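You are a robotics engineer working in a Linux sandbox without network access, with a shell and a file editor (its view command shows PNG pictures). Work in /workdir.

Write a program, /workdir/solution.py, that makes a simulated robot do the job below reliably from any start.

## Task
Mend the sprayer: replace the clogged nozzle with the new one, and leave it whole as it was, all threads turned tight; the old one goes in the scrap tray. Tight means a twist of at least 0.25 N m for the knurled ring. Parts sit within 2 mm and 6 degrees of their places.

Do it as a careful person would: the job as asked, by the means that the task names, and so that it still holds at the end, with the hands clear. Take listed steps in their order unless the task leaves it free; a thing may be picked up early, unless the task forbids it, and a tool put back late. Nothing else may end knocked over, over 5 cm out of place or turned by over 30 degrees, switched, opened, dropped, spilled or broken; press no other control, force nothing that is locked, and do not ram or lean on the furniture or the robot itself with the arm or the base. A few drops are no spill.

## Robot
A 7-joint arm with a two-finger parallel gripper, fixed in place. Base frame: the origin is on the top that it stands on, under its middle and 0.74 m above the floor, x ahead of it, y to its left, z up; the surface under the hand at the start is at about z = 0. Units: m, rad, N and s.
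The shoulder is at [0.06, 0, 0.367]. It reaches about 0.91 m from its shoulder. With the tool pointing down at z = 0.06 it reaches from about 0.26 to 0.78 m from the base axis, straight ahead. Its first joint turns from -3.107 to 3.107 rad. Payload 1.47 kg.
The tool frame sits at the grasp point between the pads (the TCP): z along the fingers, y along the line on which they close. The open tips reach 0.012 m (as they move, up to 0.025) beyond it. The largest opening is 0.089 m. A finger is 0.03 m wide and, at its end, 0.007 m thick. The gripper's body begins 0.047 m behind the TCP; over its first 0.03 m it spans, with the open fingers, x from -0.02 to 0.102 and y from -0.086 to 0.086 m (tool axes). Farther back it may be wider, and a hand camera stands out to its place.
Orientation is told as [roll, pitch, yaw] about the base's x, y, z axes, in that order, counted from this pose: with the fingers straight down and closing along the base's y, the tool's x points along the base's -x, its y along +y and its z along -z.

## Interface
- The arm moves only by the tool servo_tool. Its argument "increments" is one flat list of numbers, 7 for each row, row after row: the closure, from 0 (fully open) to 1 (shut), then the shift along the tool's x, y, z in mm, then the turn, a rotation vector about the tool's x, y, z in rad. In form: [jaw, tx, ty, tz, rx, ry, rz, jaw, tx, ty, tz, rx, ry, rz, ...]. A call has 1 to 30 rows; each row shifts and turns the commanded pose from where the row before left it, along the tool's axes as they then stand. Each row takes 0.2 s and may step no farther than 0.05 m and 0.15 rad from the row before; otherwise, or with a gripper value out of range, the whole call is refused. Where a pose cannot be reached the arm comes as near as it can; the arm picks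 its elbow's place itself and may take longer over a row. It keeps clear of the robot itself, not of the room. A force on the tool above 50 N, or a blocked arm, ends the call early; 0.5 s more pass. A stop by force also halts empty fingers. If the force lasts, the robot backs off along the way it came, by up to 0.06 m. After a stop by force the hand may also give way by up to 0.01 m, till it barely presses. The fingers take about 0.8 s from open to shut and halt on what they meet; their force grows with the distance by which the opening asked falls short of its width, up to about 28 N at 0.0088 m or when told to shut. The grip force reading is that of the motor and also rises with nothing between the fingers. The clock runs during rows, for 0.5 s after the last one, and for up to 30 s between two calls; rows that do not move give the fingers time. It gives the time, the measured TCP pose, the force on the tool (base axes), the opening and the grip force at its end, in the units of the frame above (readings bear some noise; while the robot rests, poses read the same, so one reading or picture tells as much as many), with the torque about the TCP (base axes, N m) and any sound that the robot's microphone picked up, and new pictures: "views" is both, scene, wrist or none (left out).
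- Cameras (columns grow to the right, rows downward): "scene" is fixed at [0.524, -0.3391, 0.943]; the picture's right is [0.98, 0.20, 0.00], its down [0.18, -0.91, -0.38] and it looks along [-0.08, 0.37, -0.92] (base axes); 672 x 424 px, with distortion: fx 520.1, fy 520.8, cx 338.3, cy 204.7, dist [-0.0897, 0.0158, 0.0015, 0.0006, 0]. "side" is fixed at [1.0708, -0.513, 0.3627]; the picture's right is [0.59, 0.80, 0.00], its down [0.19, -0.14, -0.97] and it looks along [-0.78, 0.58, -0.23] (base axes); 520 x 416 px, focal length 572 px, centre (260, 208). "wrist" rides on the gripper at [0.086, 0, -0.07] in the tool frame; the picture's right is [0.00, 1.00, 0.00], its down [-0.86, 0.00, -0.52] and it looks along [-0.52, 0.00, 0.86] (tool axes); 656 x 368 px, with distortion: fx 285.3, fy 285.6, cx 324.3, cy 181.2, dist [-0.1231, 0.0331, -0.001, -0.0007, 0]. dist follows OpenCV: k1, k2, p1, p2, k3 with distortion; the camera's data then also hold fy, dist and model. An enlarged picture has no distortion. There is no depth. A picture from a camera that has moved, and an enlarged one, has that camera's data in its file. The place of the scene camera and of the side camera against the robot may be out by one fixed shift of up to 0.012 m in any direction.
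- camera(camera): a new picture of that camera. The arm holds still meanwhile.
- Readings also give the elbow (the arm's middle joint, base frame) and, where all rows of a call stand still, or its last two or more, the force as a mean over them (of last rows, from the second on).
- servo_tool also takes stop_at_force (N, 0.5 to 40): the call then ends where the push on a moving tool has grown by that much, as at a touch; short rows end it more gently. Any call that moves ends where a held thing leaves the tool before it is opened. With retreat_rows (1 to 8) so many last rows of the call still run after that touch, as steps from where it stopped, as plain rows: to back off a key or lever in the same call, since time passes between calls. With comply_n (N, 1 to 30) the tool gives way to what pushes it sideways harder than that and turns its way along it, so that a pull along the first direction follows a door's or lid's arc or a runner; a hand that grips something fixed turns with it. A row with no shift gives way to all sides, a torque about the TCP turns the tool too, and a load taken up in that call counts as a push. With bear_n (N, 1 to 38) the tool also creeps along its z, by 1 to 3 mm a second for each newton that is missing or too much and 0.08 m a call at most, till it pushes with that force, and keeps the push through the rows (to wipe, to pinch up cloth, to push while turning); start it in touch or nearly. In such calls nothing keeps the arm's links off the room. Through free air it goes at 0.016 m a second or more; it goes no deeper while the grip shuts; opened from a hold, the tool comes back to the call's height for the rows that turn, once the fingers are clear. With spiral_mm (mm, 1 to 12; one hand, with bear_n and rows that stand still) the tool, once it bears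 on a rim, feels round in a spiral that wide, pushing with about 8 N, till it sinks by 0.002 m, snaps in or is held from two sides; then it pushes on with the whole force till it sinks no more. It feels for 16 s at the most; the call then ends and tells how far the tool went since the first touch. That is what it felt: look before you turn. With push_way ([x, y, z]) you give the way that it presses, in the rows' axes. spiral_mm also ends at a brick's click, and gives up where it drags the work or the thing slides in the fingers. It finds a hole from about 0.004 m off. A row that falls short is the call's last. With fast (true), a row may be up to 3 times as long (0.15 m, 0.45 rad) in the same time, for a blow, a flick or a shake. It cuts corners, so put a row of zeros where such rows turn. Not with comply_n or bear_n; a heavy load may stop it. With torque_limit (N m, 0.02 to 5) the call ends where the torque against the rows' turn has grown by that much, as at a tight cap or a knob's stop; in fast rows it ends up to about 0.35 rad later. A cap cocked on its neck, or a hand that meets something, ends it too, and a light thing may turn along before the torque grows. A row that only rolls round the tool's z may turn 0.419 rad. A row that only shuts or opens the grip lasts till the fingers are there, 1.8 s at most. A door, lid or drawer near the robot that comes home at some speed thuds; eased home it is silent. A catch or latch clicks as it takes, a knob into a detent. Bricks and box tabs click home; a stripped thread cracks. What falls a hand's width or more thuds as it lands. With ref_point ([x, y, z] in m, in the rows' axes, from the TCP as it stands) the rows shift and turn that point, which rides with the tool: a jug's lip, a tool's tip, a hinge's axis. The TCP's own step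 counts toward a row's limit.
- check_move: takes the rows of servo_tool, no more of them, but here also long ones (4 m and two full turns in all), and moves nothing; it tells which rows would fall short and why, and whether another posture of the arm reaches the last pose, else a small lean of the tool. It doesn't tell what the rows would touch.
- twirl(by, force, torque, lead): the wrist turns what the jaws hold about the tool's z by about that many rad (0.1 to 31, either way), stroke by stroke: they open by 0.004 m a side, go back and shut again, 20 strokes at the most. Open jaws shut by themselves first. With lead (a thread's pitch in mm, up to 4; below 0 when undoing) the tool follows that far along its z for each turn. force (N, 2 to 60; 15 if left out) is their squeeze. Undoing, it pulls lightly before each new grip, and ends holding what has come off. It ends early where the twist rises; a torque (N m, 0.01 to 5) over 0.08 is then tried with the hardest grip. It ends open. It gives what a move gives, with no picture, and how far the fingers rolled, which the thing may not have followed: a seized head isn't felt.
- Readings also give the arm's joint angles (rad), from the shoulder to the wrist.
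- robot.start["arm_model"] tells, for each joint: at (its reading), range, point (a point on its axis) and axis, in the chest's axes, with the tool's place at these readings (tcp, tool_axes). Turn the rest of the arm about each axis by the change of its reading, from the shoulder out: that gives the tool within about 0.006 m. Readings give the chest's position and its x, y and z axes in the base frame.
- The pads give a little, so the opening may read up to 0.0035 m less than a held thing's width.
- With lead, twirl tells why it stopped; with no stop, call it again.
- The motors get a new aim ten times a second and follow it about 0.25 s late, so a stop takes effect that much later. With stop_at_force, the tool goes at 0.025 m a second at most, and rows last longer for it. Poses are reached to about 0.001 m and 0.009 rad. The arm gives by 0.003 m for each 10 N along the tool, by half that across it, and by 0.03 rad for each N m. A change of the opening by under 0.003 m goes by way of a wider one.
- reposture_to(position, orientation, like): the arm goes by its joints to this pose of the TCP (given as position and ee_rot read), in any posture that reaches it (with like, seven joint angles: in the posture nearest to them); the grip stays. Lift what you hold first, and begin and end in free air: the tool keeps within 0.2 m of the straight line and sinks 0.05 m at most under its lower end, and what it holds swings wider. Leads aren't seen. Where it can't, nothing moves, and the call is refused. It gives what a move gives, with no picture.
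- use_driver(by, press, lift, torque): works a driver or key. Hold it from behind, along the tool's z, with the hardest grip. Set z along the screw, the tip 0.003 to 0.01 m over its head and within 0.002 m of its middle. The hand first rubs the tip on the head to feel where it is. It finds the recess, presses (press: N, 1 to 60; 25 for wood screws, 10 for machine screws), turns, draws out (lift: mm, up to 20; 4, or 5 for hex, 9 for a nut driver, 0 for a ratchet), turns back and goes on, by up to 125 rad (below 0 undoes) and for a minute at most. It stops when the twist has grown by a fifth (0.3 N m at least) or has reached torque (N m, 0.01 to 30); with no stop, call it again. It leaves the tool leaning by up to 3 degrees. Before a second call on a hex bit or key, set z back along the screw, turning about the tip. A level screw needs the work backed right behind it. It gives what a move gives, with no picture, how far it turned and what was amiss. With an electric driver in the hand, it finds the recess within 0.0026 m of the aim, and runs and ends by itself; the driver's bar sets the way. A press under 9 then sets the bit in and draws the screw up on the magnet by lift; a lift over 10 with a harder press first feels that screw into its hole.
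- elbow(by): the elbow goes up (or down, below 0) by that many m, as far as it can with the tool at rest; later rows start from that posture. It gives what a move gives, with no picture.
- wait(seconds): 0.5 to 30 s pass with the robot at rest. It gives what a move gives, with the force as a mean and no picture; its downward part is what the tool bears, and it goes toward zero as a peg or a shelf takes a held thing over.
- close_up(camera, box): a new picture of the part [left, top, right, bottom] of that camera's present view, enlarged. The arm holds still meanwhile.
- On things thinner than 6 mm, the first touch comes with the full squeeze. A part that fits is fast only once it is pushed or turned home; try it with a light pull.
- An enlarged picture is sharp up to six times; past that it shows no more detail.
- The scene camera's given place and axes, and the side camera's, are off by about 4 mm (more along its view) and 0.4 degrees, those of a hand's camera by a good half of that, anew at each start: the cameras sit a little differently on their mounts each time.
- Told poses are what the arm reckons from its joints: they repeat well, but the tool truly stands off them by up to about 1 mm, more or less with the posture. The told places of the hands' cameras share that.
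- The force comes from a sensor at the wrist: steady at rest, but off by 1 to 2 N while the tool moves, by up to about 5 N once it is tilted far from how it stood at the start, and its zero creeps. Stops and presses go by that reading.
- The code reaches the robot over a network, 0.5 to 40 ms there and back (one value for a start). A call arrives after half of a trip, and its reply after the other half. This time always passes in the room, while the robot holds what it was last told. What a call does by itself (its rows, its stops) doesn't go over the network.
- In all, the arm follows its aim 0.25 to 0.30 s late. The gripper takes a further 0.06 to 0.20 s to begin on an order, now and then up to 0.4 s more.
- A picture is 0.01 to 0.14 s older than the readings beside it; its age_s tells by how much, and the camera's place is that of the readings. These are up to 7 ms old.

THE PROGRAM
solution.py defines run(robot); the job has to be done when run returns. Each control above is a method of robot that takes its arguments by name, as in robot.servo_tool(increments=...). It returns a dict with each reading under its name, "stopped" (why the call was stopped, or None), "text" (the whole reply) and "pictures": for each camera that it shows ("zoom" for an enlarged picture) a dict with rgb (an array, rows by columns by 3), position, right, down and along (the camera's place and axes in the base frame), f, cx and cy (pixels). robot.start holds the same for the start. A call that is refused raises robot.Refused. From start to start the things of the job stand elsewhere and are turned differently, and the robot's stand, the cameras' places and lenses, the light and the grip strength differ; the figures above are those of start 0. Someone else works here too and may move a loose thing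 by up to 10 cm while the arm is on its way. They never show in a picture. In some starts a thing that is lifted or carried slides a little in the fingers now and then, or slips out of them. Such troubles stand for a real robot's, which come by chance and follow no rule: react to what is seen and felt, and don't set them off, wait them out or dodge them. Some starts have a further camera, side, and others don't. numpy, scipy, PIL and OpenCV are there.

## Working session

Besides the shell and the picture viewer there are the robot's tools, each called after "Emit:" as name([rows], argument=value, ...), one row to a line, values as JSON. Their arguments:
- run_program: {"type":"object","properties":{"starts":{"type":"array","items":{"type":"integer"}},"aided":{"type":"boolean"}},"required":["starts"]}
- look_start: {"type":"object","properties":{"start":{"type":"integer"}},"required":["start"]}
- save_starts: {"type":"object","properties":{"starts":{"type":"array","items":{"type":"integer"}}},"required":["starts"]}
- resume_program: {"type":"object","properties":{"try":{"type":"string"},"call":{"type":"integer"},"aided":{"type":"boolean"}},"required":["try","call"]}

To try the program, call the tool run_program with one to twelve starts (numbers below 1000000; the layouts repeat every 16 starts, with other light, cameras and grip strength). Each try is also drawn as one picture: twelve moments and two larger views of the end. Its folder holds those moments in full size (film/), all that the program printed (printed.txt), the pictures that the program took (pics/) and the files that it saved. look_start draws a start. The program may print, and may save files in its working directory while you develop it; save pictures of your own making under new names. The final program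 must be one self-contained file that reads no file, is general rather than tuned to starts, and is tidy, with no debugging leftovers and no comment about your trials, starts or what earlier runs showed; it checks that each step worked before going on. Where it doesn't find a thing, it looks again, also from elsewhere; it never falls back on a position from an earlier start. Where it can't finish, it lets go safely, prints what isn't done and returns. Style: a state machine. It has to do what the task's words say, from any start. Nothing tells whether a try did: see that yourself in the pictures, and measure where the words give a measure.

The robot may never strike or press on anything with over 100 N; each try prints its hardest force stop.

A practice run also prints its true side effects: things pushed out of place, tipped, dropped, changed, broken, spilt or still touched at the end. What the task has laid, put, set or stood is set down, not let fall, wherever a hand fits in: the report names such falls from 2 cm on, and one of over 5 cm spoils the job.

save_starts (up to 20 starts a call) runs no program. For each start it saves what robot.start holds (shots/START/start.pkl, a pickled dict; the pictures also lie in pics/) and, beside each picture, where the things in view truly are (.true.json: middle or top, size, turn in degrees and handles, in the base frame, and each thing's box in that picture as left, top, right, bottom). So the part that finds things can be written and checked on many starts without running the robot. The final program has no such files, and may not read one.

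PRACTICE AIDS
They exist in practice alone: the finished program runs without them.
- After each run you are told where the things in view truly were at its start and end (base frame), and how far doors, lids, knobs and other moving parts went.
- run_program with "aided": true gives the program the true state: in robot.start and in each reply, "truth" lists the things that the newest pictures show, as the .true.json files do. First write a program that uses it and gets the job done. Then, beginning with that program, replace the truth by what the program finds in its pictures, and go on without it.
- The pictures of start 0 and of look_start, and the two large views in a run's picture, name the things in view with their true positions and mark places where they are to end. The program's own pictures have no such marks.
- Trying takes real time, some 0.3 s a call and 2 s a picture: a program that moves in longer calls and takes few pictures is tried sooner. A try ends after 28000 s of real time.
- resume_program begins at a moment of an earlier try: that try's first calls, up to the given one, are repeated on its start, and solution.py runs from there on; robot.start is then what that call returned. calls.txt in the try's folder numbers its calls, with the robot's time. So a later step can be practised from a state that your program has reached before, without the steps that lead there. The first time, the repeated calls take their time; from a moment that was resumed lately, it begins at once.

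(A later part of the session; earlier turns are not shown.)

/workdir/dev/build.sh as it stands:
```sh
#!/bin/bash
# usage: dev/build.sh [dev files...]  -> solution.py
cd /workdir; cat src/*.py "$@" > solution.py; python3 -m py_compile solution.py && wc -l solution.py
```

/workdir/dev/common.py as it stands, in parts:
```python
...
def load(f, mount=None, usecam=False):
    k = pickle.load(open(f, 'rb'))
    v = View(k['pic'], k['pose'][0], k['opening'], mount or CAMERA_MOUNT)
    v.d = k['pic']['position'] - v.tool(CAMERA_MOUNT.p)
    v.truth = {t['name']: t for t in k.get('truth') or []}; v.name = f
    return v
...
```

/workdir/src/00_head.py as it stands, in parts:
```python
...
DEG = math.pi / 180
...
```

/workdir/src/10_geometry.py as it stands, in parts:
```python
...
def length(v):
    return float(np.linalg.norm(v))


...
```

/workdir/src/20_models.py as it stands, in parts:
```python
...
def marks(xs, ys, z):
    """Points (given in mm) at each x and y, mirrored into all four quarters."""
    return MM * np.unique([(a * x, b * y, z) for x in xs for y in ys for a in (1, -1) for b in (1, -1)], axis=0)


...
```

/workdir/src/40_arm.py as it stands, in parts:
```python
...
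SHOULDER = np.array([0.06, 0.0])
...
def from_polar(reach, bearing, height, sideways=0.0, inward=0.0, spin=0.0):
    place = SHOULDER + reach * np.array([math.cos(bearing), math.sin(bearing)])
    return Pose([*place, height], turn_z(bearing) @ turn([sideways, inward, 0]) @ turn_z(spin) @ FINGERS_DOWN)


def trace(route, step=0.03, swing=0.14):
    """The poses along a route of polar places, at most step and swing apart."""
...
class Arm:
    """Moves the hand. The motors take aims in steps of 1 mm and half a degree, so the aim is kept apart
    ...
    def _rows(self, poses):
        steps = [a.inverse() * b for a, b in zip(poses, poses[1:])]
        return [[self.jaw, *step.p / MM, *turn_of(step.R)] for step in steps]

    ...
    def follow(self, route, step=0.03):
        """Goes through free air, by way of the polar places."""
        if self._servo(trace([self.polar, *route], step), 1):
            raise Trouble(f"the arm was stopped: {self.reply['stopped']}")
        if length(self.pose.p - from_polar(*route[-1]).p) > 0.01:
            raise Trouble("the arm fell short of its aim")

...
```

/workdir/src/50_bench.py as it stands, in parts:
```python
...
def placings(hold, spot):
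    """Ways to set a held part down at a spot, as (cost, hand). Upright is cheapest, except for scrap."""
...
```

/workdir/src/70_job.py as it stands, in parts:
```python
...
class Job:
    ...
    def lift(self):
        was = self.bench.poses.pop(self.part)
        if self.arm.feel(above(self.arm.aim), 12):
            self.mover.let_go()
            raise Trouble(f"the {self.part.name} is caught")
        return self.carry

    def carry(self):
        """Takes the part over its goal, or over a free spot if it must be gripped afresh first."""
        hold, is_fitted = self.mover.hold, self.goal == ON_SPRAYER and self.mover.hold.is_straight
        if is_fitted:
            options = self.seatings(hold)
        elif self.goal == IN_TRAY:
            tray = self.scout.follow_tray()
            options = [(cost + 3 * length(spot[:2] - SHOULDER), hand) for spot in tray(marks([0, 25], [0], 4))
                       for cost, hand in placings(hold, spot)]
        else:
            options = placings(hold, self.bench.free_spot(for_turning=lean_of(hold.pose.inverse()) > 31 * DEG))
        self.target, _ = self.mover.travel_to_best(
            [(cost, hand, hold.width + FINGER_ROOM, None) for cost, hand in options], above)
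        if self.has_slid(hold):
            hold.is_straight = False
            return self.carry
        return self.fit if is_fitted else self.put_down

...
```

View /workdir/runs/013_start0/film.png

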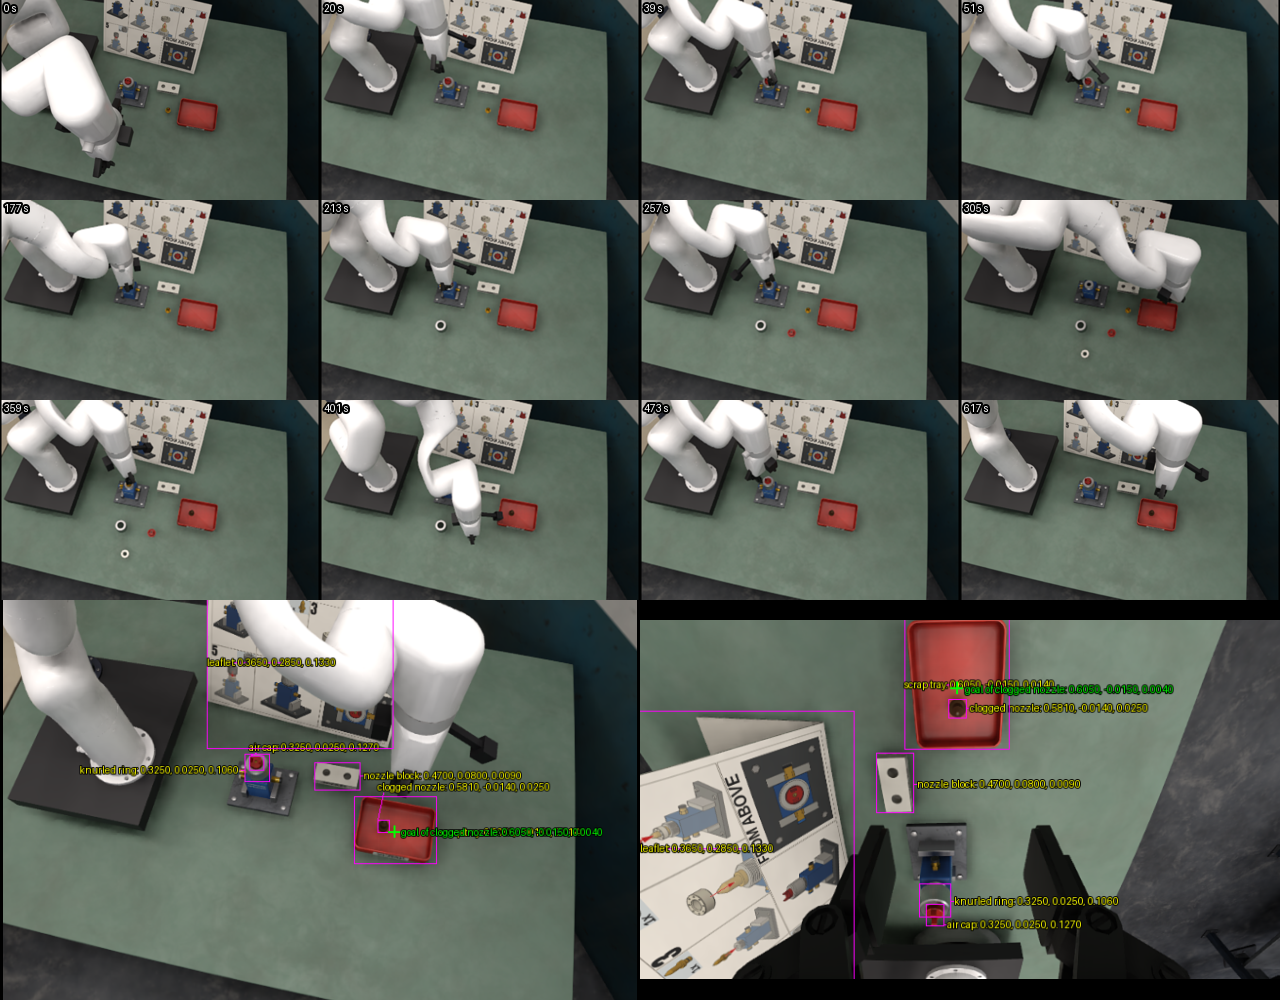

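```bash
cd /workdir; grep -E '^      #(3[4-9]|4[0-9]|50|15[0-9]|16[0-6]|19[0-5]|219|22[0-4]|24[7-9]|25[0-2]|2[56][0-9]) ' runs/013_start0/log.txt | cut -c7-230
```

```text
#34 pic v014 look knurled ring
#36 servo3  t51 p[0.3248, 0.0249, 0.186] r[0.003, 0.002, 2.611] F[-0.2, -0.3, -0.1] T0.01 op 0.0601/0.1 j7 0.65   
#37 servo17 {'stop_at_force': 8} t55 p[0.3248, 0.0252, 0.1255] r[0.003, 0.002, 2.611] F[-0.6, 0.0, -0.1] T0.01 op 0.0601/0.1 j7 0.65   
#38 servo2  t56 p[0.3249, 0.0252, 0.1256] r[0.003, 0.002, 2.611] F[-0.6, 0.1, -0.2] T0.01 op 0.0601/0.1 j7 0.65   
#39 pic v015 grip knurled ring
#40 servo3  t58 p[0.3249, 0.0251, 0.1257] r[-0.002, -0.002, 2.614] F[-0.6, 0.4, 0.1] T-0.01 op 0.0443/27.8 j7 0.63   
#41 twirl {'by': -31, 'force': 20, 'lead': -1.5} t132 p[0.3247, 0.0249, 0.13] r[-0.005, -0.005, 0.538] F[-0.1, 0.1, -0.2] T0.02 op 0.0668/0.0 j7 -3.06 -16.773  
#42 twirl {'by': -31, 'force': 20, 'lead': -1.5} t177 p[0.3246, 0.0247, 0.1361] r[0.002, -0.005, 0.365] F[-0.1, 0.0, -1.1] T0.0 op 0.0441/27.6 j7 -2.93 -9.25 it has come off its thread and is still held 
#43 servo16 {'stop_at_force': 12} t181 p[0.3242, 0.0249, 0.1969] r[0.002, -0.005, 0.365] F[-0.4, 0.0, -1.3] T0.01 op 0.0441/28.2 j7 -2.93   
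#45 servo17  t185 p[0.3193, -0.1208, 0.0944] r[0.004, 0.0, -1.218] F[-0.3, 0.4, -1.2] T0.01 op 0.0441/27.9 j7 -2.54   
#46 pic v016 carry knurled ring
#47 servo14 {'stop_at_force': 5} t189 p[0.3202, -0.1203, 0.0452] r[0.004, 0.002, -1.218] F[-0.3, -0.1, -1.5] T0.01 op 0.0441/27.9 j7 -3.06   
#48 servo17 {'stop_at_force': 2.5} t192 p[0.3201, -0.12, 0.0347] r[0.004, 0.0, -1.218] F[-0.3, -0.1, -0.6] T0.01 op 0.0441/27.8 j7 -2.93  stopped in row 11: the force on the tool changed by as much as was asked; the commande
#49 servo3  t193 p[0.3202, -0.1209, 0.0348] r[0.004, 0.0, -1.218] F[-0.1, 0.0, 0.5] T0.01 op 0.0567/0.0 j7 -2.93   
#50 servo4  t195 p[0.3193, -0.1204, 0.0948] r[0.004, 0.0, -1.218] F[-0.1, -0.5, -0.3] T0.0 op 0.0567/0.0 j7 -2.43   
#150 pic v039 look new nozzle
#152 servo3  t329 p[0.4869, -0.02, 0.1071] r[-0.004, 0.001, -1.939] F[-0.5, 0.2, -0.2] T0.01 op 0.0256/0.0 j7 -1.08   
#153 servo5  t330 p[0.4871, -0.0206, 0.1053] r[-0.002, 0.0, -1.572] F[-0.4, 0.0, -0.1] T0.01 op 0.0256/0.1 j7 -1.41   
#154 servo17 {'stop_at_force': 8} t334 p[0.4873, -0.0207, 0.0439] r[-0.002, 0.0, -1.572] F[-0.6, -0.3, -0.6] T0.01 op 0.0256/0.0 j7 -1.30   
#155 servo2  t335 p[0.4872, -0.0209, 0.0451] r[-0.002, 0.0, -1.572] F[-0.7, 0.0, -0.5] T0.01 op 0.0256/0.1 j7 -1.30   
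#156 pic v040 grip new nozzle
#157 servo3  t337 p[0.4872, -0.0209, 0.045] r[-0.002, 0.0, -1.572] F[-0.8, 0.1, -0.1] T0.01 op 0.0141/28.0 j7 -1.30   
#158 servo16 {'stop_at_force': 12} t341 p[0.4869, -0.0209, 0.1047] r[-0.002, 0.0, -1.572] F[-0.3, -0.1, -0.7] T0.01 op 0.0141/28.2 j7 -1.40   
#160 servo10  t344 p[0.3249, 0.0242, 0.1912] r[0.0, 0.0, -1.313] F[-0.1, -0.2, -1.0] T0.01 op 0.0141/27.8 j7 -1.99   
#161 pic v041 carry new nozzle
#162 servo13 {'stop_at_force': 5} t347 p[0.325, 0.0251, 0.1472] r[0.0, 0.0, -1.313] F[-0.5, 0.2, -0.6] T0.0 op 0.0141/28.0 j7 -1.97   
#163 servo2  t348 p[0.3249, 0.025, 0.1472] r[0.0, 0.0, -1.313] F[-0.4, 0.3, -0.4] T0.01 op 0.0141/27.6 j7 -1.97   
#164 servo10 {'stop_at_force': 4} t350 p[0.3249, 0.0244, 0.1308] r[0.0, 0.0, -1.313] F[-0.2, 0.1, 0.3] T0.01 op 0.0141/27.2 j7 -1.95  stopped in row 10: the force on the tool changed by as much as was asked; the commanded po
#165 servo3  t352 p[0.325, 0.0244, 0.1307] r[0.0, 0.0, -1.313] F[-0.4, 0.4, -0.1] T0.01 op 0.0256/0.1 j7 -1.95   
#166 servo4  t353 p[0.3246, 0.0247, 0.1912] r[0.002, 0.0, -1.313] F[-0.4, 0.0, 0.0] T0.02 op 0.0256/0.0 j7 -1.98   
#190 pic v047 carry baffle ring
#191 servo11 {'stop_at_force': 5} t385 p[0.3244, 0.025, 0.1535] r[0.002, 0.0, -1.314] F[-0.2, 0.3, -0.3] T0.0 op 0.0296/27.5 j7 -2.27   
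#192 servo2  t386 p[0.3246, 0.0249, 0.1537] r[0.004, 0.0, -1.314] F[-0.2, 0.0, -0.5] T0.0 op 0.0296/28.0 j7 -2.27   
#193 servo14 {'stop_at_force': 4} t389 p[0.3253, 0.0249, 0.131] r[0.002, 0.0, -1.314] F[-0.2, 0.1, -0.3] T0.0 op 0.0296/27.7 j7 -2.25  stopped in row 14: the force on the tool changed by as much as was asked; the commanded p
#194 servo3  t391 p[0.3253, 0.0249, 0.131] r[0.002, 0.0, -1.314] F[-0.1, 0.1, -0.7] T0.0 op 0.0428/0.1 j7 -2.25   
#195 servo4  t392 p[0.3248, 0.025, 0.1912] r[0.004, 0.0, -1.314] F[-0.5, 0.2, -0.1] T0.01 op 0.0428/0.0 j7 -2.26   
#219 pic v053 carry air cap
#220 servo13 {'stop_at_force': 5} t425 p[0.325, 0.0254, 0.1584] r[-0.005, 0.002, 2.349] F[-0.4, -0.1, -0.3] T-0.01 op 0.0239/27.8 j7 0.23   
#221 servo2  t426 p[0.3251, 0.0253, 0.1585] r[-0.005, 0.002, 2.349] F[-0.4, -0.1, -0.3] T0.0 op 0.0239/27.4 j7 0.23   
#222 servo9 {'stop_at_force': 4} t428 p[0.3254, 0.0249, 0.1444] r[-0.005, 0.002, 2.349] F[-0.5, -0.3, 0.3] T0.0 op 0.0239/27.8 j7 0.27  stopped in row 9: the force on the tool changed by as much as was asked; the commanded p
#223 servo3  t430 p[0.3254, 0.0249, 0.1443] r[-0.005, 0.002, 2.349] F[-0.6, -0.2, -0.5] T0.0 op 0.0372/0.1 j7 0.27   
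#224 servo4  t431 p[0.3245, 0.0251, 0.2052] r[-0.007, 0.002, 2.349] F[-0.5, -0.1, -0.1] T-0.01 op 0.0376/0.0 j7 0.31   
#247 pic v059 carry knurled ring
#248 servo13 {'stop_at_force': 5} t462 p[0.3249, 0.0246, 0.1445] r[0.007, -0.002, -1.839] F[-0.7, -0.3, -1.2] T-0.01 op 0.0447/27.6 j7 -1.63   
#249 servo2  t463 p[0.3252, 0.0246, 0.1447] r[0.007, -0.002, -1.839] F[-0.7, -0.2, -1.1] T-0.01 op 0.0447/27.5 j7 -1.63   
#250 servo9 {'stop_at_force': 4} t465 p[0.3249, 0.025, 0.1315] r[0.007, -0.003, -1.838] F[-0.5, 0.3, -0.5] T0.04 op 0.0447/27.7 j7 -1.61  stopped in row 9: the force on the tool changed by as much as was asked; the commanded
#251 servo3  t467 p[0.3249, 0.025, 0.1314] r[0.007, -0.003, -1.838] F[-0.4, 0.0, -0.4] T0.01 op 0.0565/0.1 j7 -1.61   
#252 servo4  t468 p[0.3242, 0.0254, 0.1917] r[0.007, -0.002, -1.838] F[-0.6, 0.2, 0.0] T0.0 op 0.0565/0.0 j7 -1.63   
#254 servo3  t469 p[0.3249, 0.0246, 0.1967] r[0.009, -0.002, -1.796] F[-0.7, -0.6, -0.4] T0.0 op 0.0565/0.0 j7 -1.68   
#255 pic v060 look knurled ring
#257 servo11  t472 p[0.3249, 0.0245, 0.197] r[0.0, 0.002, -0.55] F[-0.4, -0.3, -0.1] T0.01 op 0.0565/0.1 j7 -2.77   
#258 pic v061 look knurled ring
#260 servo3  t474 p[0.3251, 0.0249, 0.1909] r[0.0, 0.002, -0.523] F[-0.4, 0.5, -0.1] T0.01 op 0.0565/0.0 j7 -2.79   
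#261 servo17 {'stop_at_force': 8} t478 p[0.3244, 0.025, 0.13] r[0.0, 0.002, -0.523] F[-0.7, 0.1, -0.4] T0.01 op 0.0565/0.1 j7 -2.75   
#262 servo2  t479 p[0.3245, 0.025, 0.1301] r[0.0, 0.002, -0.523] F[-0.9, 0.1, -0.5] T0.0 op 0.0565/0.2 j7 -2.75   
#263 pic v062 tighten 
#264 twirl {'by': 31, 'force': 20, 'lead': 1.5, 'torque': 0.4} t541 p[0.3247, 0.0252, 0.1273] r[0.003, 0.003, 2.786] F[-0.3, -0.1, -0.3] T0.01 op 0.0672/0.0 j7 0.27 12.392  
#265 twirl {'by': 31, 'force': 20, 'lead': 1.5, 'torque': 0.4} t590 p[0.325, 0.0251, 0.1232] r[0.002, 0.007, -3.112] F[-0.7, -0.1, -0.3] T0.01 op 0.0672/0.0 j7 -0.01 10.001 the twist at the wrist rose to the torque asked for
#266 servo3  t592 p[0.325, 0.0251, 0.1231] r[0.002, 0.007, -3.112] F[-0.5, 0.0, -0.2] T0.01 op 0.0601/0.1 j7 -0.01   
#267 servo4  t593 p[0.3246, 0.0249, 0.183] r[0.002, 0.007, -3.112] F[-0.9, 0.1, -0.3] T0.01 op 0.0601/0.1 j7 -0.03   
#269 servo3  t594 p[0.3247, 0.0249, 0.1898] r[0.004, 0.0, -3.047] F[-0.7, -0.3, -0.2] T0.01 op 0.0601/0.1 j7 -0.09   
```

```bash
cd /workdir; ls runs/013_start0 | head -20; ls start0/pics shots | head -60; python3 -c "
import json;print(json.load(open('start0/pics/000_scene.json')))"; ls pics | head
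```

```text
calls.txt
film
film.png
log.txt
mount.pkl
pics
printed.txt
solution.py
v000.pkl
v001.pkl
v002.pkl
v003.pkl
v004.pkl
v005.pkl
v006.pkl
v007.pkl
v008.pkl
v009.pkl
v010.pkl
v011.pkl
shots:
0
1
10
11
12
13
14
15
2
3
4
5
6
7
8
9

start0/pics:
000_scene.json
000_scene.png
000_side.json
000_side.png
000_wrist.json
000_wrist.png
{'position': [0.524, -0.3391, 0.943], 'right': [0.9802, 0.1979, 0.0], 'down': [0.1829, -0.906, -0.3816], 'along': [-0.0755, 0.3741, -0.9243], 'f': 520.1, 'cx': 338.3, 'cy': 204.7, 'fy': 520.8, 'dist': [-0.0897, 0.0158, 0.0015, 0.0006, 0], 'model': 'radial', 'age_s': 0.034}
```

```bash
cd /workdir; python3 - <<'EOF'
import re
p='src/70_job.py'; s=open(p).read()
s=s.replace('''        was = self.bench.poses.pop(self.part)
''','''        del self.bench.poses[self.part]
''')
s=s.replace('''            options = [(cost + 3 * length(spot[:2] - SHOULDER), hand) for spot in tray(marks([0, 25], [0], 4))
                       for cost, hand in placings(hold, spot)]
''','''            options = [(cost + 10 * length(spot - tray.p), hand) for spot in tray(marks([0, 25], [0], 4))
                       for cost, hand in placings(hold, spot)]
''')
open(p,'w').write(s)
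EOF
dev/build.sh dev/rec.py dev/watch.py
```

```text
1561 solution.py
```

Emit:
run_program(starts=[1,2,4,5,8,10,11,15], aided=true)

```text
start 1: the program ran to its end; ended at 361 s after 173 calls; force stops 0; side effects: gun nozzle is still touched; picture: runs/014_start1/film.png
truly, at the start (base frame, m): new nozzle middle [0.464, 0.233, 0.01], turned 175.0 degrees; air cap middle [0.325, 0.075, 0.127], turned 0.0 degrees; knurled ring middle [0.325, 0.075, 0.106], turned 0.0 degrees; scrap tray top [0.605, 0.035, 0.004], turned 0.0 degrees; leaflet middle [0.337, 0.383, 0.133], turned -12.0 degrees; nozzle block middle [0.492, 0.171, 0.009], turned 15.0 degrees
truly, at the end (base frame, m): new nozzle middle [0.464, 0.231, 0.623], turned 175.0 degrees; baffle ring middle [0.459, 0.061, 0.005], turned 1.0 degrees; air cap middle [0.319, 0.2, 0.013], turned 23.0 degrees; knurled ring middle [0.34, -0.059, 0.016], turned -46.0 degrees; clogged nozzle middle [0.606, 0.035, 0.025], turned 78.0 degrees; scrap tray top [0.605, 0.035, 0.004], turned 0.0 degrees
ere is no room on the table')
! #165 carry new nozzle: Trouble('there is no room on the table')
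! #166 carry new nozzle: Trouble('there is no room on the table')
! #167 carry new nozzle: Trouble('there is no room on the table')
! #168 carry new nozzle: Trouble('there is no room on the table')
! #169 recover new nozzle: Trouble('the arm fell short of its aim')
! #170 recover new nozzle: Trouble('the arm fell short of its aim')
! #171 recover new nozzle: Trouble('the arm fell short of its aim')
! #172 recover new nozzle: Trouble('the arm fell short of its aim')
! #173 recover new nozzle: Trouble('the arm fell short of its aim')
! end: moves left 4 tight False tightenings 0 troubles 15 pics 41

start 2: the program ran to its end; ended at 628 s after 298 calls; force stops 0; side effects: none; picture: runs/014_start2/film.png
truly, at the start (base frame, m): new nozzle middle [0.554, 0.141, 0.021], turned 135.0 degrees; air cap middle [0.425, 0.025, 0.127], turned 0.0 degrees; knurled ring middle [0.425, 0.025, 0.106], turned 0.0 degrees; scrap tray top [0.705, -0.015, 0.004], turned 0.0 degrees; leaflet middle [0.499, 0.281, 0.133], turned -2.0 degrees
truly, at the end (base frame, m): new nozzle middle [0.425, 0.025, 0.107], turned 120.0 degrees; air cap middle [0.426, 0.025, 0.127], turned 0.0 degrees; knurled ring middle [0.425, 0.025, 0.106], turned 147.0 degrees; clogged nozzle middle [0.705, -0.017, 0.025], turned -77.0 degrees; scrap tray top [0.705, -0.015, 0.004], turned 0.0 degrees; scrap tray middle [0.705, -0.015, 0.014], turned 0.0 degrees; nozzle block middle [0.57, 0.08, 0.009], turned 0.0 degrees; leaflet middle [0.499, 0.281, 0.133], turned -2.0 degrees
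! end: moves left 0 tight True tightenings 1 troubles 0 pics 70

start 4: the program ran to its end; ended at 599 s after 289 calls; force stops 0; side effects: none; picture: runs/014_start4/film.png
truly, at the start (base frame, m): new nozzle middle [0.59, 0.048, 0.021], turned -21.0 degrees; air cap middle [0.475, 0.075, 0.127], turned 0.0 degrees; knurled ring middle [0.475, 0.075, 0.106], turned 0.0 degrees; scrap tray top [0.755, 0.035, 0.004], turned 0.0 degrees; leaflet middle [0.427, 0.356, 0.133], turned 7.0 degrees; nozzle block middle [0.62, 0.13, 0.009], turned 0.0 degrees
truly, at the end (base frame, m): new nozzle middle [0.475, 0.075, 0.107], turned -22.0 degrees; air cap middle [0.476, 0.075, 0.127], turned 1.0 degrees; knurled ring middle [0.475, 0.075, 0.106], turned 164.0 degrees; clogged nozzle middle [0.756, 0.033, 0.025], turned -71.0 degrees; scrap tray top [0.755, 0.035, 0.004], turned 0.0 degrees; scrap tray middle [0.755, 0.035, 0.014], turned 0.0 degrees; nozzle block middle [0.62, 0.13, 0.009], turned 0.0 degrees
! end: moves left 0 tight True tightenings 1 troubles 0 pics 70

start 5: the program ran to its end; ended at 370 s after 191 calls; force stops 0; side effects: gun nozzle is still touched; picture: runs/014_start5/film.png
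truly, at the start (base frame, m): new nozzle middle [0.265, 0.001, 0.021], turned -55.0 degrees; air cap middle [0.325, 0.125, 0.127], turned 0.0 degrees; knurled ring middle [0.325, 0.125, 0.106], turned 0.0 degrees; clogged nozzle middle [0.325, 0.125, 0.107], turned 0.0 degrees; scrap tray top [0.605, 0.085, 0.004], turned 0.0 degrees; leaflet middle [0.394, 0.406, 0.133], turned -10.0 degrees; nozzle block middle [0.47, 0.18, 0.009], turned 0.0 degrees
truly, at the end (base frame, m): new nozzle middle [0.265, 0.001, 0.087], turned -55.0 degrees; baffle ring middle [0.459, 0.08, 0.005], turned -12.0 degrees; air cap middle [0.32, 0.24, 0.013], turned 28.0 degrees; knurled ring middle [0.361, -0.019, 0.016], turned -15.0 degrees; clogged nozzle middle [0.605, 0.086, 0.025], turned 84.0 degrees; scrap tray top [0.605, 0.085, 0.004], turned 0.0 degrees; nozzle block middle [0.47, 0.18, 0.009], turned 0.0 degrees; scrap tray middle [0.605, 0.085, 0.014], turned 0.0 degrees; leaflet middle [0.394, 0.406, 0.133], turned -10.0 degrees
ll short of its aim')
! #183 recover new nozzle: Trouble('the arm fell short of its aim')
! #184 recover new nozzle: Trouble('the arm fell short of its aim')
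! #185 recover new nozzle: Trouble('the arm fell short of its aim')
! #186 recover new nozzle: Trouble('the arm fell short of its aim')
! #187 recover new nozzle: Trouble('the arm fell short of its aim')
! #188 recover new nozzle: Trouble('the arm fell short of its aim')
! #189 recover new nozzle: Trouble('the arm fell short of its aim')
! #190 recover new nozzle: Trouble('the arm fell short of its aim')
! #191 recover new nozzle: Trouble('the arm fell short of its aim')
! end: moves left 4 tight False tightenings 0 troubles 15 pics 41

start 8: the program ran to its end; ended at 621 s after 294 calls; force stops 0; side effects: none; picture: runs/014_start8/film.png
truly, at the start (base frame, m): new nozzle middle [0.336, -0.228, 0.021], turned -14.0 degrees; air cap middle [0.283, -0.177, 0.127], turned -45.0 degrees; knurled ring middle [0.283, -0.177, 0.106], turned -45.0 degrees; scrap tray top [0.453, -0.403, 0.004], turned -45.0 degrees; nozzle block middle [0.424, -0.24, 0.009], turned -45.0 degrees; scrap tray middle [0.453, -0.403, 0.014], turned -45.0 degrees
truly, at the end (base frame, m): new nozzle middle [0.283, -0.177, 0.107], turned -13.0 degrees; air cap middle [0.283, -0.177, 0.127], turned 135.0 degrees; knurled ring middle [0.283, -0.177, 0.106], turned 55.0 degrees; clogged nozzle middle [0.452, -0.404, 0.025], turned -47.0 degrees; scrap tray top [0.453, -0.403, 0.004], turned -45.0 degrees; scrap tray middle [0.453, -0.403, 0.014], turned -45.0 degrees; nozzle block middle [0.424, -0.24, 0.009], turned -45.0 degrees; leaflet middle [0.558, -0.093, 0.133], turned -59.0 degrees
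! end: moves left 0 tight True tightenings 1 troubles 0 pics 70

start 10: the program ran to its end; ended at 652 s after 319 calls; force stops 0; side effects: none; picture: runs/014_start10/film.png
truly, at the start (base frame, m): new nozzle middle [0.445, -0.082, 0.021], turned 11.0 degrees; air cap middle [0.325, 0.025, 0.127], turned 0.0 degrees; knurled ring middle [0.325, 0.025, 0.106], turned 0.0 degrees; scrap tray top [0.605, -0.015, 0.004], turned 0.0 degrees
truly, at the end (base frame, m): new nozzle middle [0.325, 0.025, 0.107], turned 26.0 degrees; air cap middle [0.325, 0.025, 0.127], turned 0.0 degrees; knurled ring middle [0.325, 0.025, 0.106], turned 158.0 degrees; clogged nozzle middle [0.605, -0.016, 0.025], turned 73.0 degrees; scrap tray top [0.605, -0.015, 0.004], turned 0.0 degrees; scrap tray middle [0.605, -0.015, 0.014], turned 0.0 degrees; nozzle block middle [0.47, 0.08, 0.009], turned 0.0 degrees
! #105 put_down baffle ring: Trouble('the part slipped out of the fingers')
! end: moves left 0 tight True tightenings 1 troubles 1 pics 75

start 11: the program ran to its end; ended at 327 s after 148 calls; force stops 0; side effects: none; picture: runs/014_start11/film.png
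truly, at the start (base frame, m): new nozzle middle [0.224, -0.095, 0.021], turned 90.0 degrees; air cap middle [0.325, -0.025, 0.127], turned 0.0 degrees; knurled ring middle [0.325, -0.025, 0.106], turned 0.0 degrees; scrap tray top [0.605, -0.065, 0.004], turned 0.0 degrees; leaflet middle [0.367, 0.203, 0.133], turned -3.0 degrees; nozzle block middle [0.47, 0.03, 0.009], turned 0.0 degrees
truly, at the end (base frame, m): new nozzle middle [0.224, -0.095, 0.021], turned 90.0 degrees; baffle ring middle [0.461, -0.061, 0.005], turned -8.0 degrees; air cap middle [0.44, -0.16, 0.013], turned -34.0 degrees; knurled ring middle [0.32, -0.16, 0.016], turned -76.0 degrees; clogged nozzle middle [0.605, -0.065, 0.025], turned 125.0 degrees; scrap tray top [0.605, -0.065, 0.004], turned 0.0 degrees; scrap tray middle [0.605, -0.065, 0.014], turned 0.0 degrees; nozzle block middle [0.47, 0.03, 0.009], turned 0.0 degrees; leaflet middle [0.367, 0.203, 0.133], turned -3.0 degrees
hand cannot get there')
! #148 look new nozzle: Trouble('the hand cannot get there')
! #148 look new nozzle: Trouble('the hand cannot get there')
! #148 look new nozzle: Trouble('the hand cannot get there')
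! #148 look new nozzle: Trouble('the hand cannot get there')
! #148 look new nozzle: Trouble('the hand cannot get there')
! #148 look new nozzle: Trouble('the hand cannot get there')
! #148 look new nozzle: Trouble('the hand cannot get there')
! #148 look new nozzle: Trouble('the hand cannot get there')
! #148 look new nozzle: Trouble('the hand cannot get there')
! #148 look new nozzle: Trouble('the hand cannot get there')
! end: moves left 4 tight False tightenings 0 troubles 15 pics 39

start 15: the program ran to its end; ended at 609 s after 290 calls; force stops 0; side effects: none; picture: runs/014_start15/film.png
truly, at the start (base frame, m): new nozzle middle [0.436, -0.033, 0.021], turned 18.0 degrees; air cap middle [0.275, 0.075, 0.127], turned 0.0 degrees; knurled ring middle [0.275, 0.075, 0.106], turned 0.0 degrees; scrap tray top [0.555, 0.035, 0.004], turned 0.0 degrees; scrap tray middle [0.555, 0.035, 0.014], turned 0.0 degrees
truly, at the end (base frame, m): new nozzle middle [0.275, 0.075, 0.107], turned 48.0 degrees; air cap middle [0.275, 0.075, 0.127], turned 0.0 degrees; knurled ring middle [0.275, 0.075, 0.106], turned 126.0 degrees; clogged nozzle middle [0.555, 0.032, 0.025], turned 94.0 degrees; scrap tray top [0.555, 0.035, 0.004], turned 0.0 degrees; scrap tray middle [0.555, 0.035, 0.014], turned 0.0 degrees; nozzle block middle [0.42, 0.13, 0.009], turned 0.0 degrees; leaflet middle [0.371, 0.333, 0.133], turned -13.0 degrees
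! end: moves left 0 tight True tightenings 1 troubles 0 pics 70
```

```bash
cd /workdir; for s in 1 5 11; do echo "--- $s"; awk '/== look new nozzle/{f=1} f' runs/014_start$s/log.txt | head -48 | cut -c1-210; done
```

```text
--- 1
== look new nozzle fitted call 143
      #145 servo11  t322 p[0.4611, 0.2324, 0.1063] r[-0.001, 0.0, -2.616] F[0.0, 0.6, -0.1] T0.0 op 0.0596/0.0 j7 -0.56   
      #146 pic v038 look new nozzle
   recognise new nozzle sup 0.69 col 0.81 tilt 104 0.8s
      #148 servo11  t326 p[0.465, 0.2326, 0.0961] r[-0.004, 0.0, 2.416] F[0.1, 0.9, -0.2] T0.0 op 0.0596/0.1 j7 0.56   
      #149 pic v039 look new nozzle
   recognise new nozzle sup 0.74 col 0.88 tilt 104 0.1s
   measured new nozzle [465.3 212.8  15. ] tilt 103.9 yaw -90.0 err [ 1.   0.2 -0.1] true 175.0 104
== grip new nozzle fitted call 149
      #151 servo3  t328 p[0.465, 0.2327, 0.0961] r[-0.004, 0.0, 2.416] F[0.2, 0.8, 0.0] T-0.01 op 0.0336/0.2 j7 0.56   
      #152 servo8  t330 p[0.4654, 0.2283, 0.088] r[0.002, 0.002, 1.583] F[-0.1, 0.8, -0.2] T0.01 op 0.0336/0.0 j7 1.32   
      #153 servo16 {'stop_at_force': 8} t334 p[0.4653, 0.2285, 0.0286] r[0.002, 0.002, 1.585] F[-0.1, 0.5, 0.0] T-0.01 op 0.0336/0.0 j7 1.25   
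      #154 servo2  t335 p[0.4652, 0.2284, 0.0287] r[0.002, 0.002, 1.583] F[0.1, 0.6, 0.0] T0.0 op 0.0336/0.1 j7 1.25   
      #155 servo2  t336 p[0.465, 0.2272, 0.0276] r[0.002, 0.002, 1.583] F[0.0, 0.8, -0.2] T0.0 op 0.0336/0.0 j7 1.25   
      #156 servo2  t337 p[0.4651, 0.2273, 0.0277] r[0.002, 0.002, 1.583] F[0.0, 0.6, -0.1] T0.0 op 0.0336/0.0 j7 1.25   
      #157 pic v040 grip new nozzle
   recognise new nozzle sup 0.78 col 0.95 tilt 104 0.1s
   in hand: expected [-6.   0.  17.8] seen off [ 1.5  0.2 -2.2] [-0.1  0.3 -0.3] true off [ 0.2  1.  -0.1]
      #158 servo3  t339 p[0.4654, 0.2284, 0.0287] r[0.002, 0.002, 1.585] F[0.0, 1.0, 0.1] T0.0 op 0.0216/28.2 j7 1.25   
== lift new nozzle fitted call 158
      #159 servo16 {'stop_at_force': 12} t342 p[0.4648, 0.2284, 0.0881] r[0.002, 0.002, 1.585] F[0.1, 0.5, -0.6] T-0.01 op 0.0216/27.9 j7 1.32   
== carry new nozzle fitted call 159
! #159 carry new nozzle: Trouble('there is no room on the table')
Trouble in carry: there is no room on the table.
== recover new nozzle fitted call 159
      #160 servo4  t344 p[0.4646, 0.228, 0.1476] r[0.002, 0.002, 1.585] F[0.4, 0.4, -0.9] T-0.01 op 0.0216/27.8 j7 1.40   
== carry new nozzle fitted call 160
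! #160 carry new nozzle: Trouble('there is no room on the table')
Trouble in carry: there is no room on the table.
== recover new nozzle fitted call 160
      #161 servo4  t346 p[0.465, 0.2273, 0.208] r[0.002, 0.002, 1.583] F[0.0, 0.6, -0.6] T0.0 op 0.0216/27.9 j7 1.46   
== carry new nozzle fitted call 161
! #161 carry new nozzle: Trouble('there is no room on the table')
Trouble in carry: there is no room on the table.
== recover new nozzle fitted call 161
      #162 servo4  t347 p[0.4646, 0.2273, 0.2682] r[0.002, 0.002, 1.583] F[0.2, 0.7, -0.6] T-0.01 op 0.0216/27.7 j7 1.51   
== carry new nozzle fitted call 162
! #162 carry new nozzle: Trouble('there is no room on the table')
Trouble in carry: there is no room on the table.
== recover new nozzle fitted call 162
      #163 servo4  t349 p[0.4652, 0.2279, 0.3281] r[0.002, 0.002, 1.585] F[0.0, 0.7, -0.5] T0.0 op 0.0216/28.0 j7 1.56   
== carry new nozzle fitted call 163
! #163 carry new nozzle: Trouble('there is no room on the table')
Trouble in carry: there is no room on the table.
== recover new nozzle fitted call 163
      #164 servo4  t350 p[0.4652, 0.2271, 0.3882] r[0.002, 0.002, 1.583] F[0.2, 0.8, -0.9] T0.0 op 0.0216/27.9 j7 1.59   
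== carry new nozzle fitted call 164
! #164 carry new nozzle: Trouble('there is no room on the table')
--- 5
== look new nozzle fitted call 143
      #145 servo14  t339 p[0.2846, -0.0014, 0.1054] r[0.002, 0.004, -0.646] F[0.3, 0.3, -0.1] T0.01 op 0.0596/0.0 j7 -2.75   
      #146 pic v038 look new nozzle
   recognise new nozzle sup 0.80 col 0.97 tilt 0 0.7s
      #148 servo12  t343 p[0.2851, 0.0018, 0.1072] r[0.002, 0.003, -1.887] F[0.3, 0.2, -0.2] T0.0 op 0.0596/0.1 j7 -1.57   
      #149 pic v039 look new nozzle
   recognise new nozzle sup 0.77 col 0.97 tilt 0 0.0s
   measured new nozzle [265.2   1.1  -0. ] tilt 0.0 yaw -0.0 err [0.2 0.1 0.1] true -55.0 0
== grip new nozzle fitted call 149
      #151 servo3  t345 p[0.2852, 0.0018, 0.1072] r[0.002, 0.003, -1.887] F[0.4, 0.3, -0.4] T-0.01 op 0.0255/0.1 j7 -1.57   
      #152 servo5  t347 p[0.2653, 0.0008, 0.1053] r[0.002, 0.004, -1.571] F[0.2, 0.4, -0.1] T0.0 op 0.0255/0.1 j7 -1.83   
      #153 servo16 {'stop_at_force': 8} t351 p[0.265, 0.0007, 0.0454] r[0.002, 0.002, -1.573] F[0.2, 0.4, -0.4] T0.0 op 0.0255/0.0 j7 -1.57   
      #154 servo2  t352 p[0.2649, 0.0009, 0.0454] r[0.002, 0.004, -1.573] F[0.3, 0.3, -0.2] T0.01 op 0.0255/0.1 j7 -1.57   
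      #155 pic v040 grip new nozzle
   recognise new nozzle sup 0.80 col 0.85 tilt 0 0.1s
   in hand: expected [ 0.1  0.3 24.3] seen off [ 0.3  0.3 -1. ] [ 0.1 -0.2  0. ] true off [-0.1 -0.2  0.1]
      #156 servo3  t353 p[0.265, 0.0008, 0.0454] r[0.002, 0.004, -1.573] F[0.4, 0.2, 0.3] T0.0 op 0.0136/28.1 j7 -1.57   
== lift new nozzle fitted call 156
      #157 servo16 {'stop_at_force': 12} t357 p[0.265, 0.0007, 0.1056] r[-0.007, -0.004, -1.571] F[0.3, 0.5, -0.9] T0.01 op 0.0136/28.3 j7 -1.79   
== carry new nozzle fitted call 157
      #158 short row 1 (row 1: the arm would meet the robot's body; short by 0.081 m and 0.0 rad; another posture of the arm reaches the last pose)
      #159 short row 1 (row 1: the arm would meet the robot's body; short by 0.081 m and 0.0 rad; another posture of the arm reaches the last pose)
      #160 short row 1 (row 1: the arm would meet the robot's body; short by 0.081 m and 0.0 rad; another posture of the arm reaches the last pose)
      #161 short row 1 (row 1: the arm would meet the robot's body; short by 0.081 m and 0.0 rad; another posture of the arm reaches the last pose)
      #162 short row 1 (row 1: the arm would meet the robot's body; short by 0.081 m and 0.0 rad; another posture of the arm reaches the last pose)
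      #163 short row 1 (row 1: the arm would meet the robot's body; short by 0.081 m and 0.0 rad; another posture of the arm reaches the last pose)
      #164 short row 1 (row 1: the arm would meet the robot's body; short by 0.081 m and 0.0 rad; another posture of the arm reaches the last pose)
      #165 short row 1 (row 1: the arm would meet the robot's body; short by 0.081 m and 0.0 rad; another posture of the arm reaches the last pose)
      #166 short row 1 (row 1: the arm would meet the robot's body; short by 0.081 m and 0.0 rad; another posture of the arm reaches the last pose)
      #167 short row 1 (row 1: the arm would meet the robot's body; short by 0.081 m and 0.0 rad; another posture of the arm reaches the last pose)
      #168 short row 1 (row 1: the arm would meet the robot's body; short by 0.081 m and 0.0 rad; another posture of the arm reaches the last pose)
      #169 short row 1 (row 1: the arm would meet the robot's body; short by 0.081 m and 0.0 rad; another posture of the arm reaches the last pose)
      #170 short row 1 (row 1: the arm would meet the robot's body; short by 0.081 m and 0.0 rad; another posture of the arm reaches the last pose)
      #171 short row 1 (row 1: the arm would meet the robot's body; short by 0.081 m and 0.0 rad; another posture of the arm reaches the last pose)
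      #172 short row 1, 2 (row 1: the arm would meet the robot's body; short by 0.081 m and 0.0 rad; another posture of the arm reaches the last pose)
      #173 short row 1, 2 (row 1: the arm would meet the robot's body; short by 0.081 m and 0.0 rad; another posture of the arm reaches the last pose)
      #174 short row 1, 2 (row 1: the arm would meet the robot's body; short by 0.081 m and 0.0 rad; another posture of the arm reaches the last pose)
      #175 short row 1, 2 (row 1: the arm would meet the robot's body; short by 0.081 m and 0.0 rad; another posture of the arm reaches the last pose)
      #176 short row 1, 2 (row 1: the arm would meet the robot's body; short by 0.081 m and 0.0 rad; another posture of the arm reaches the last pose)
      #177 short row 1, 2 (row 1: the arm would meet the robot's body; short by 0.081 m and 0.0 rad; another posture of the arm reaches the last pose)
! #177 carry new nozzle: Trouble('the hand cannot get there')
Trouble in carry: the hand cannot get there.
== recover new nozzle fitted call 177
      #178 servo4  t360 p[0.2654, 0.0006, 0.1112] r[-0.003, -0.002, -1.573] F[0.1, 0.4, -0.8] T0.01 op 0.0136/27.8 j7 -1.82   
! #178 recover new nozzle: Trouble('the arm fell short of its aim')
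Trouble in recover: the arm fell short of its aim.
== recover new nozzle fitted call 178
      #179 servo4  t361 p[0.2653, 0.0008, 0.1111] r[-0.003, -0.003, -1.571] F[0.3, 0.2, -0.7] T0.01 op 0.0136/27.7 j7 -1.81   
--- 11
== look new nozzle fitted call 145
! #145 look new nozzle: Trouble('the hand cannot get there')
Trouble in look: the hand cannot get there.
== recover new nozzle fitted call 145
      #146 servo4  t324 p[0.6049, -0.0646, 0.1712] r[0.002, -0.002, -0.766] F[0.3, 0.4, 0.1] T-0.01 op 0.0595/0.1 j7 -1.98   
== look new nozzle fitted call 146
! #146 look new nozzle: Trouble('the hand cannot get there')
Trouble in look: the hand cannot get there.
== recover new nozzle fitted call 146
      #147 servo4  t325 p[0.6052, -0.0647, 0.2318] r[0.002, -0.002, -0.766] F[0.2, 0.3, -0.1] T-0.01 op 0.0595/0.2 j7 -2.04   
== look new nozzle fitted call 147
! #147 look new nozzle: Trouble('the hand cannot get there')
Trouble in look: the hand cannot get there.
== recover new nozzle fitted call 147
      #148 servo4  t327 p[0.605, -0.0656, 0.2913] r[0.002, -0.002, -0.766] F[0.4, 0.3, 0.0] T-0.01 op 0.0595/0.0 j7 -2.08   
== look new nozzle fitted call 148
! #148 look new nozzle: Trouble('the hand cannot get there')
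Trouble in look: the hand cannot get there.
== recover new nozzle fitted call 148
== look new nozzle fitted call 148
! #148 look new nozzle: Trouble('the hand cannot get there')
Trouble in look: the hand cannot get there.
== recover new nozzle fitted call 148
== look new nozzle fitted call 148
! #148 look new nozzle: Trouble('the hand cannot get there')
Trouble in look: the hand cannot get there.
== recover new nozzle fitted call 148
== look new nozzle fitted call 148
! #148 look new nozzle: Trouble('the hand cannot get there')
Trouble in look: the hand cannot get there.
== recover new nozzle fitted call 148
== look new nozzle fitted call 148
! #148 look new nozzle: Trouble('the hand cannot get there')
Trouble in look: the hand cannot get there.
== recover new nozzle fitted call 148
== look new nozzle fitted call 148
! #148 look new nozzle: Trouble('the hand cannot get there')
Trouble in look: the hand cannot get there.
== recover new nozzle fitted call 148
== look new nozzle fitted call 148
! #148 look new nozzle: Trouble('the hand cannot get there')
Trouble in look: the hand cannot get there.
== recover new nozzle fitted call 148
== look new nozzle fitted call 148
! #148 look new nozzle: Trouble('the hand cannot get there')
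Trouble in look: the hand cannot get there.
== recover new nozzle fitted call 148
== look new nozzle fitted call 148
```

```bash
cd /workdir; grep -A22 '== grip baffle ring set aside' runs/014_start10/log.txt | cut -c1-250; grep -E 'measured air cap|carry air cap' -A0 runs/014_start8/log.txt; awk '/== grip air cap fitted/{f=1} f' runs/014_start8/log.txt | head -24 | cut -c1-200
```

```text
== grip baffle ring set aside call 90
      #92 servo3  t253 p[0.3244, 0.025, 0.1933] r[-0.003, -0.004, -3.047] F[0.0, -0.2, -0.4] T-0.01 op 0.0419/0.0 j7 0.56   
      #93 servo3  t254 p[0.3247, 0.0239, 0.1903] r[-0.003, -0.003, -3.142] F[0.0, -0.3, -0.3] T-0.01 op 0.0419/0.0 j7 0.64   
      #94 servo16 {'stop_at_force': 8} t258 p[0.3245, 0.024, 0.1304] r[-0.003, -0.003, -3.14] F[-0.1, -0.1, -0.3] T0.0 op 0.0419/0.0 j7 0.65   
      #95 servo2  t259 p[0.3246, 0.024, 0.1305] r[-0.003, -0.002, -3.14] F[-0.3, -0.1, -0.4] T0.0 op 0.0419/0.1 j7 0.65   
      #96 servo2  t260 p[0.3245, 0.0241, 0.1304] r[0.005, -0.002, -3.14] F[-0.2, 0.1, -0.3] T-0.01 op 0.0419/0.0 j7 0.66   
      #97 servo2  t261 p[0.3246, 0.0241, 0.1304] r[0.005, -0.002, -3.14] F[0.0, -0.1, -0.5] T-0.01 op 0.0419/0.1 j7 0.66   
      #98 servo2  t262 p[0.3254, 0.0252, 0.1303] r[0.005, -0.002, -3.14] F[-0.3, -0.2, -0.4] T-0.01 op 0.0419/0.0 j7 0.66   
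      #99 pic v027 grip baffle ring
   recognise baffle ring sup 0.75 col 0.68 tilt 1 0.1s
   in hand: expected [-0.5  0.4 21.5] seen off [-0.9 -0.2 -0.1] [-0.1 -0.7 -0. ] true off [ 0.1 -0.3 -0.2]
      #100 servo3  t264 p[0.3254, 0.0253, 0.1303] r[0.002, -0.001, -3.14] F[-0.4, -0.3, -0.2] T-0.01 op 0.0301/27.3 j7 0.65   
== lift baffle ring set aside call 100
      #101 servo16 {'stop_at_force': 12} t267 p[0.3251, 0.0249, 0.1906] r[0.002, -0.001, -3.14] F[0.0, -0.3, -0.6] T-0.02 op 0.0301/27.6 j7 0.65   
== carry baffle ring set aside call 101
      #103 servo10  t270 p[0.4608, 0.0001, 0.0872] r[0.003, -0.001, -3.14] F[-0.1, -0.4, -0.2] T0.0 op 0.0301/28.0 j7 0.64   
      #104 pic v028 carry baffle ring
   recognise baffle ring sup 0.68 col 0.86 tilt 1 0.1s
   in hand: expected [-0.5 -0.  21.5] seen off [-1.2 -0.1 -0. ] [-1.  -0.5 -0. ] true off [-0.3  0.  -0.3]
== put_down baffle ring set aside call 104
      #105 servo14 {'stop_at_force': 5} t273 p[0.4609, 0.0003, 0.0567] r[0.002, -0.001, -3.14] F[-0.5, 0.1, -0.6] T0.0 op 0.0/20.3 j7 0.73  stopped in row 10: the held thing left the tool; the commanded pose is now the measured one 
! #105 put_down baffle ring: Trouble('the part slipped out of the fingers')
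Trouble in put_down: the part slipped out of the fingers.
   measured air cap [ 283.  -176.8  114. ] tilt 0.0 yaw 156.2 err [-0.1  0.2  0.1] true -24.0 0
--
== carry air cap set aside call 70
--
      #73 pic v022 carry air cap
--
   measured air cap [340.3 -59.3   0.2] tilt 0.0 yaw -178.0 err [ 0.3 -0.3  0.3] true 3.0 0
--
   measured air cap [340.3 -59.2  -0.2] tilt 0.0 yaw -177.5 err [ 0.3 -0.2 -0.1] true 3.0 0
--
== carry air cap fitted call 215
--
      #218 pic v053 carry air cap
--
   measured air cap [ 283.3 -176.5  114. ] tilt 0.0 yaw -45.5 err [0.4 0.4 0.1] true 135.0 0
--
   measured air cap [ 283.3 -176.7  113.9] tilt 0.0 yaw -45.8 err [0.4 0.3 0. ] true 135.0 0
== grip air cap fitted call 207
      #209 servo3  t410 p[0.3406, -0.0594, 0.0982] r[0.0, 0.004, 0.433] F[0.1, 0.1, 0.1] T0.01 op 0.0377/0.1 j7 2.51   
      #210 servo3  t411 p[0.3402, -0.0593, 0.091] r[0.0, 0.003, 0.569] F[0.0, 0.1, -0.2] T0.02 op 0.0377/0.0 j7 2.38   
      #211 servo17 {'stop_at_force': 8} t415 p[0.3409, -0.0595, 0.0303] r[0.0, 0.003, 0.567] F[0.0, 0.1, -0.2] T0.01 op 0.0377/0.1 j7 2.40   
      #212 servo2  t416 p[0.3408, -0.0594, 0.0303] r[0.0, 0.003, 0.567] F[-0.1, 0.3, -0.4] T0.02 op 0.0377/0.0 j7 2.40   
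      #213 pic v052 grip air cap
   recognise air cap sup 0.71 col 0.92 tilt 0 0.5s
   in hand: expected [ 0.3  0.5 17.4] seen off [ 0.4 -0.3 -0.9] [-0.3 -0.1 -0.6] true off [ 0.1  0.3 -0.1]
      #214 servo3  t418 p[0.3408, -0.0594, 0.0303] r[0.0, 0.003, 0.567] F[0.0, 0.2, -0.1] T0.02 op 0.0248/26.9 j7 2.40   
== lift air cap fitted call 214
      #215 servo16 {'stop_at_force': 12} t422 p[0.34, -0.0592, 0.0898] r[0.0, 0.003, 0.567] F[0.1, 0.0, -0.7] T0.01 op 0.0248/26.9 j7 2.38   
== carry air cap fitted call 215
      #217 servo29  t429 p[0.2823, -0.1768, 0.204] r[-0.004, 0.002, 2.876] F[0.1, 0.3, -0.5] T0.02 op 0.0248/26.7 j7 -0.07   
      #218 pic v053 carry air cap
   recognise air cap sup 0.72 col 0.93 tilt 0 0.4s
   in hand: expected [ 0.3 -0.  17.4] seen off [ 0.2 -0.2 -0.7] [-0.4 -0.3 -0.2] true off [ 0.4  0.1 -0.4]
== fit air cap fitted call 218
      #219 servo13 {'stop_at_force': 5} t433 p[0.2821, -0.1771, 0.1574] r[-0.003, 0.002, 2.874] F[0.1, 0.2, -0.5] T0.01 op 0.0248/26.9 j7 -0.10   
      #220 servo2  t434 p[0.2822, -0.1771, 0.1575] r[-0.003, 0.002, 2.874] F[0.2, 0.0, -0.5] T0.01 op 0.0248/27.0 j7 -0.10   
      #221 servo2  t434 p[0.2822, -0.1771, 0.1575] r[-0.003, 0.002, 2.874] F[0.2, 0.2, -0.6] T0.01 op 0.0248/27.2 j7 -0.10   
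      #222 servo2  t436 p[0.2826, -0.1762, 0.1574] r[-0.003, 0.002, 2.874] F[0.3, 0.2, -0.6] T0.02 op 0.0248/27.1 j7 -0.10   
      #223 servo9 {'stop_at_force': 4} t438 p[0.283, -0.1765, 0.1443] r[-0.003, 0.002, 2.874] F[0.0, 0.3, 0.1] T0.01 op 0.0248/26.6 j7 -0.12  stopped in row 9: the force on the tool changed by as much
      #224 servo3  t439 p[0.283, -0.1765, 0.1443] r[-0.003, 0.002, 2.874] F[0.1, 0.3, -0.4] T0.01 op 0.0366/0.1 j7 -0.12   
      #225 servo4  t441 p[0.2827, -0.1768, 0.2043] r[-0.003, 0.002, 2.874] F[0.0, 0.2, -0.2] T0.0 op 0.0366/0.1 j7 -0.08   
```

```bash
cd /workdir; cat > dev/e9.py <<'EOF'


import re
@logged
def run(robot):
    arm = Arm(robot)
    arm.follow([np.array([0.4, 0, 0.35, 0, 0, 0])])
    def first_short(route_start, route_end, n):
        pre = trace([arm.polar, route_start], 0.15, 0.7)
        poses = pre + [from_polar(*(route_start + (route_end - route_start) * k / n)) for k in range(1, n + 1)]
        r = robot._r.check_move(increments=np.ravel(arm._rows(poses)).tolist())
        if 'would fall short' not in r: return None, ''
        t = str(r['would fall short']); k = int(re.search(r'row (\d+)', t).group(1)) - (len(pre) - 1)
        return k, re.search(r': ([^;]*)', t).group(1)[-12:]
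    for bearing in (0, -0.55, 0.55, -1.1):
      for spin in (0, 1.5, 2.5) if bearing in (0, -0.55) else (0,):
        for lean in (0, 10, 20, 30):
            out = []
            for z in (0.03, 0.045, 0.075, 0.11, 0.15, 0.2, 0.3, 0.4):
                a = np.array([0.30, bearing, z, 0, lean * DEG, spin]); b = a.copy(); b[0] = 0.10
                k, why = first_short(a, b, 20)
                out.append('%s%s' % ('  .' if k is None else '%3d' % (300 - 10 * (k - 1)), why[-4:]))
            print('b %.2f spin %.1f lean %2d: ' % (bearing, spin, lean), ' '.join(out))
EOF
dev/build.sh dev/rec.py dev/e9.py
```

```text
1539 solution.py
```

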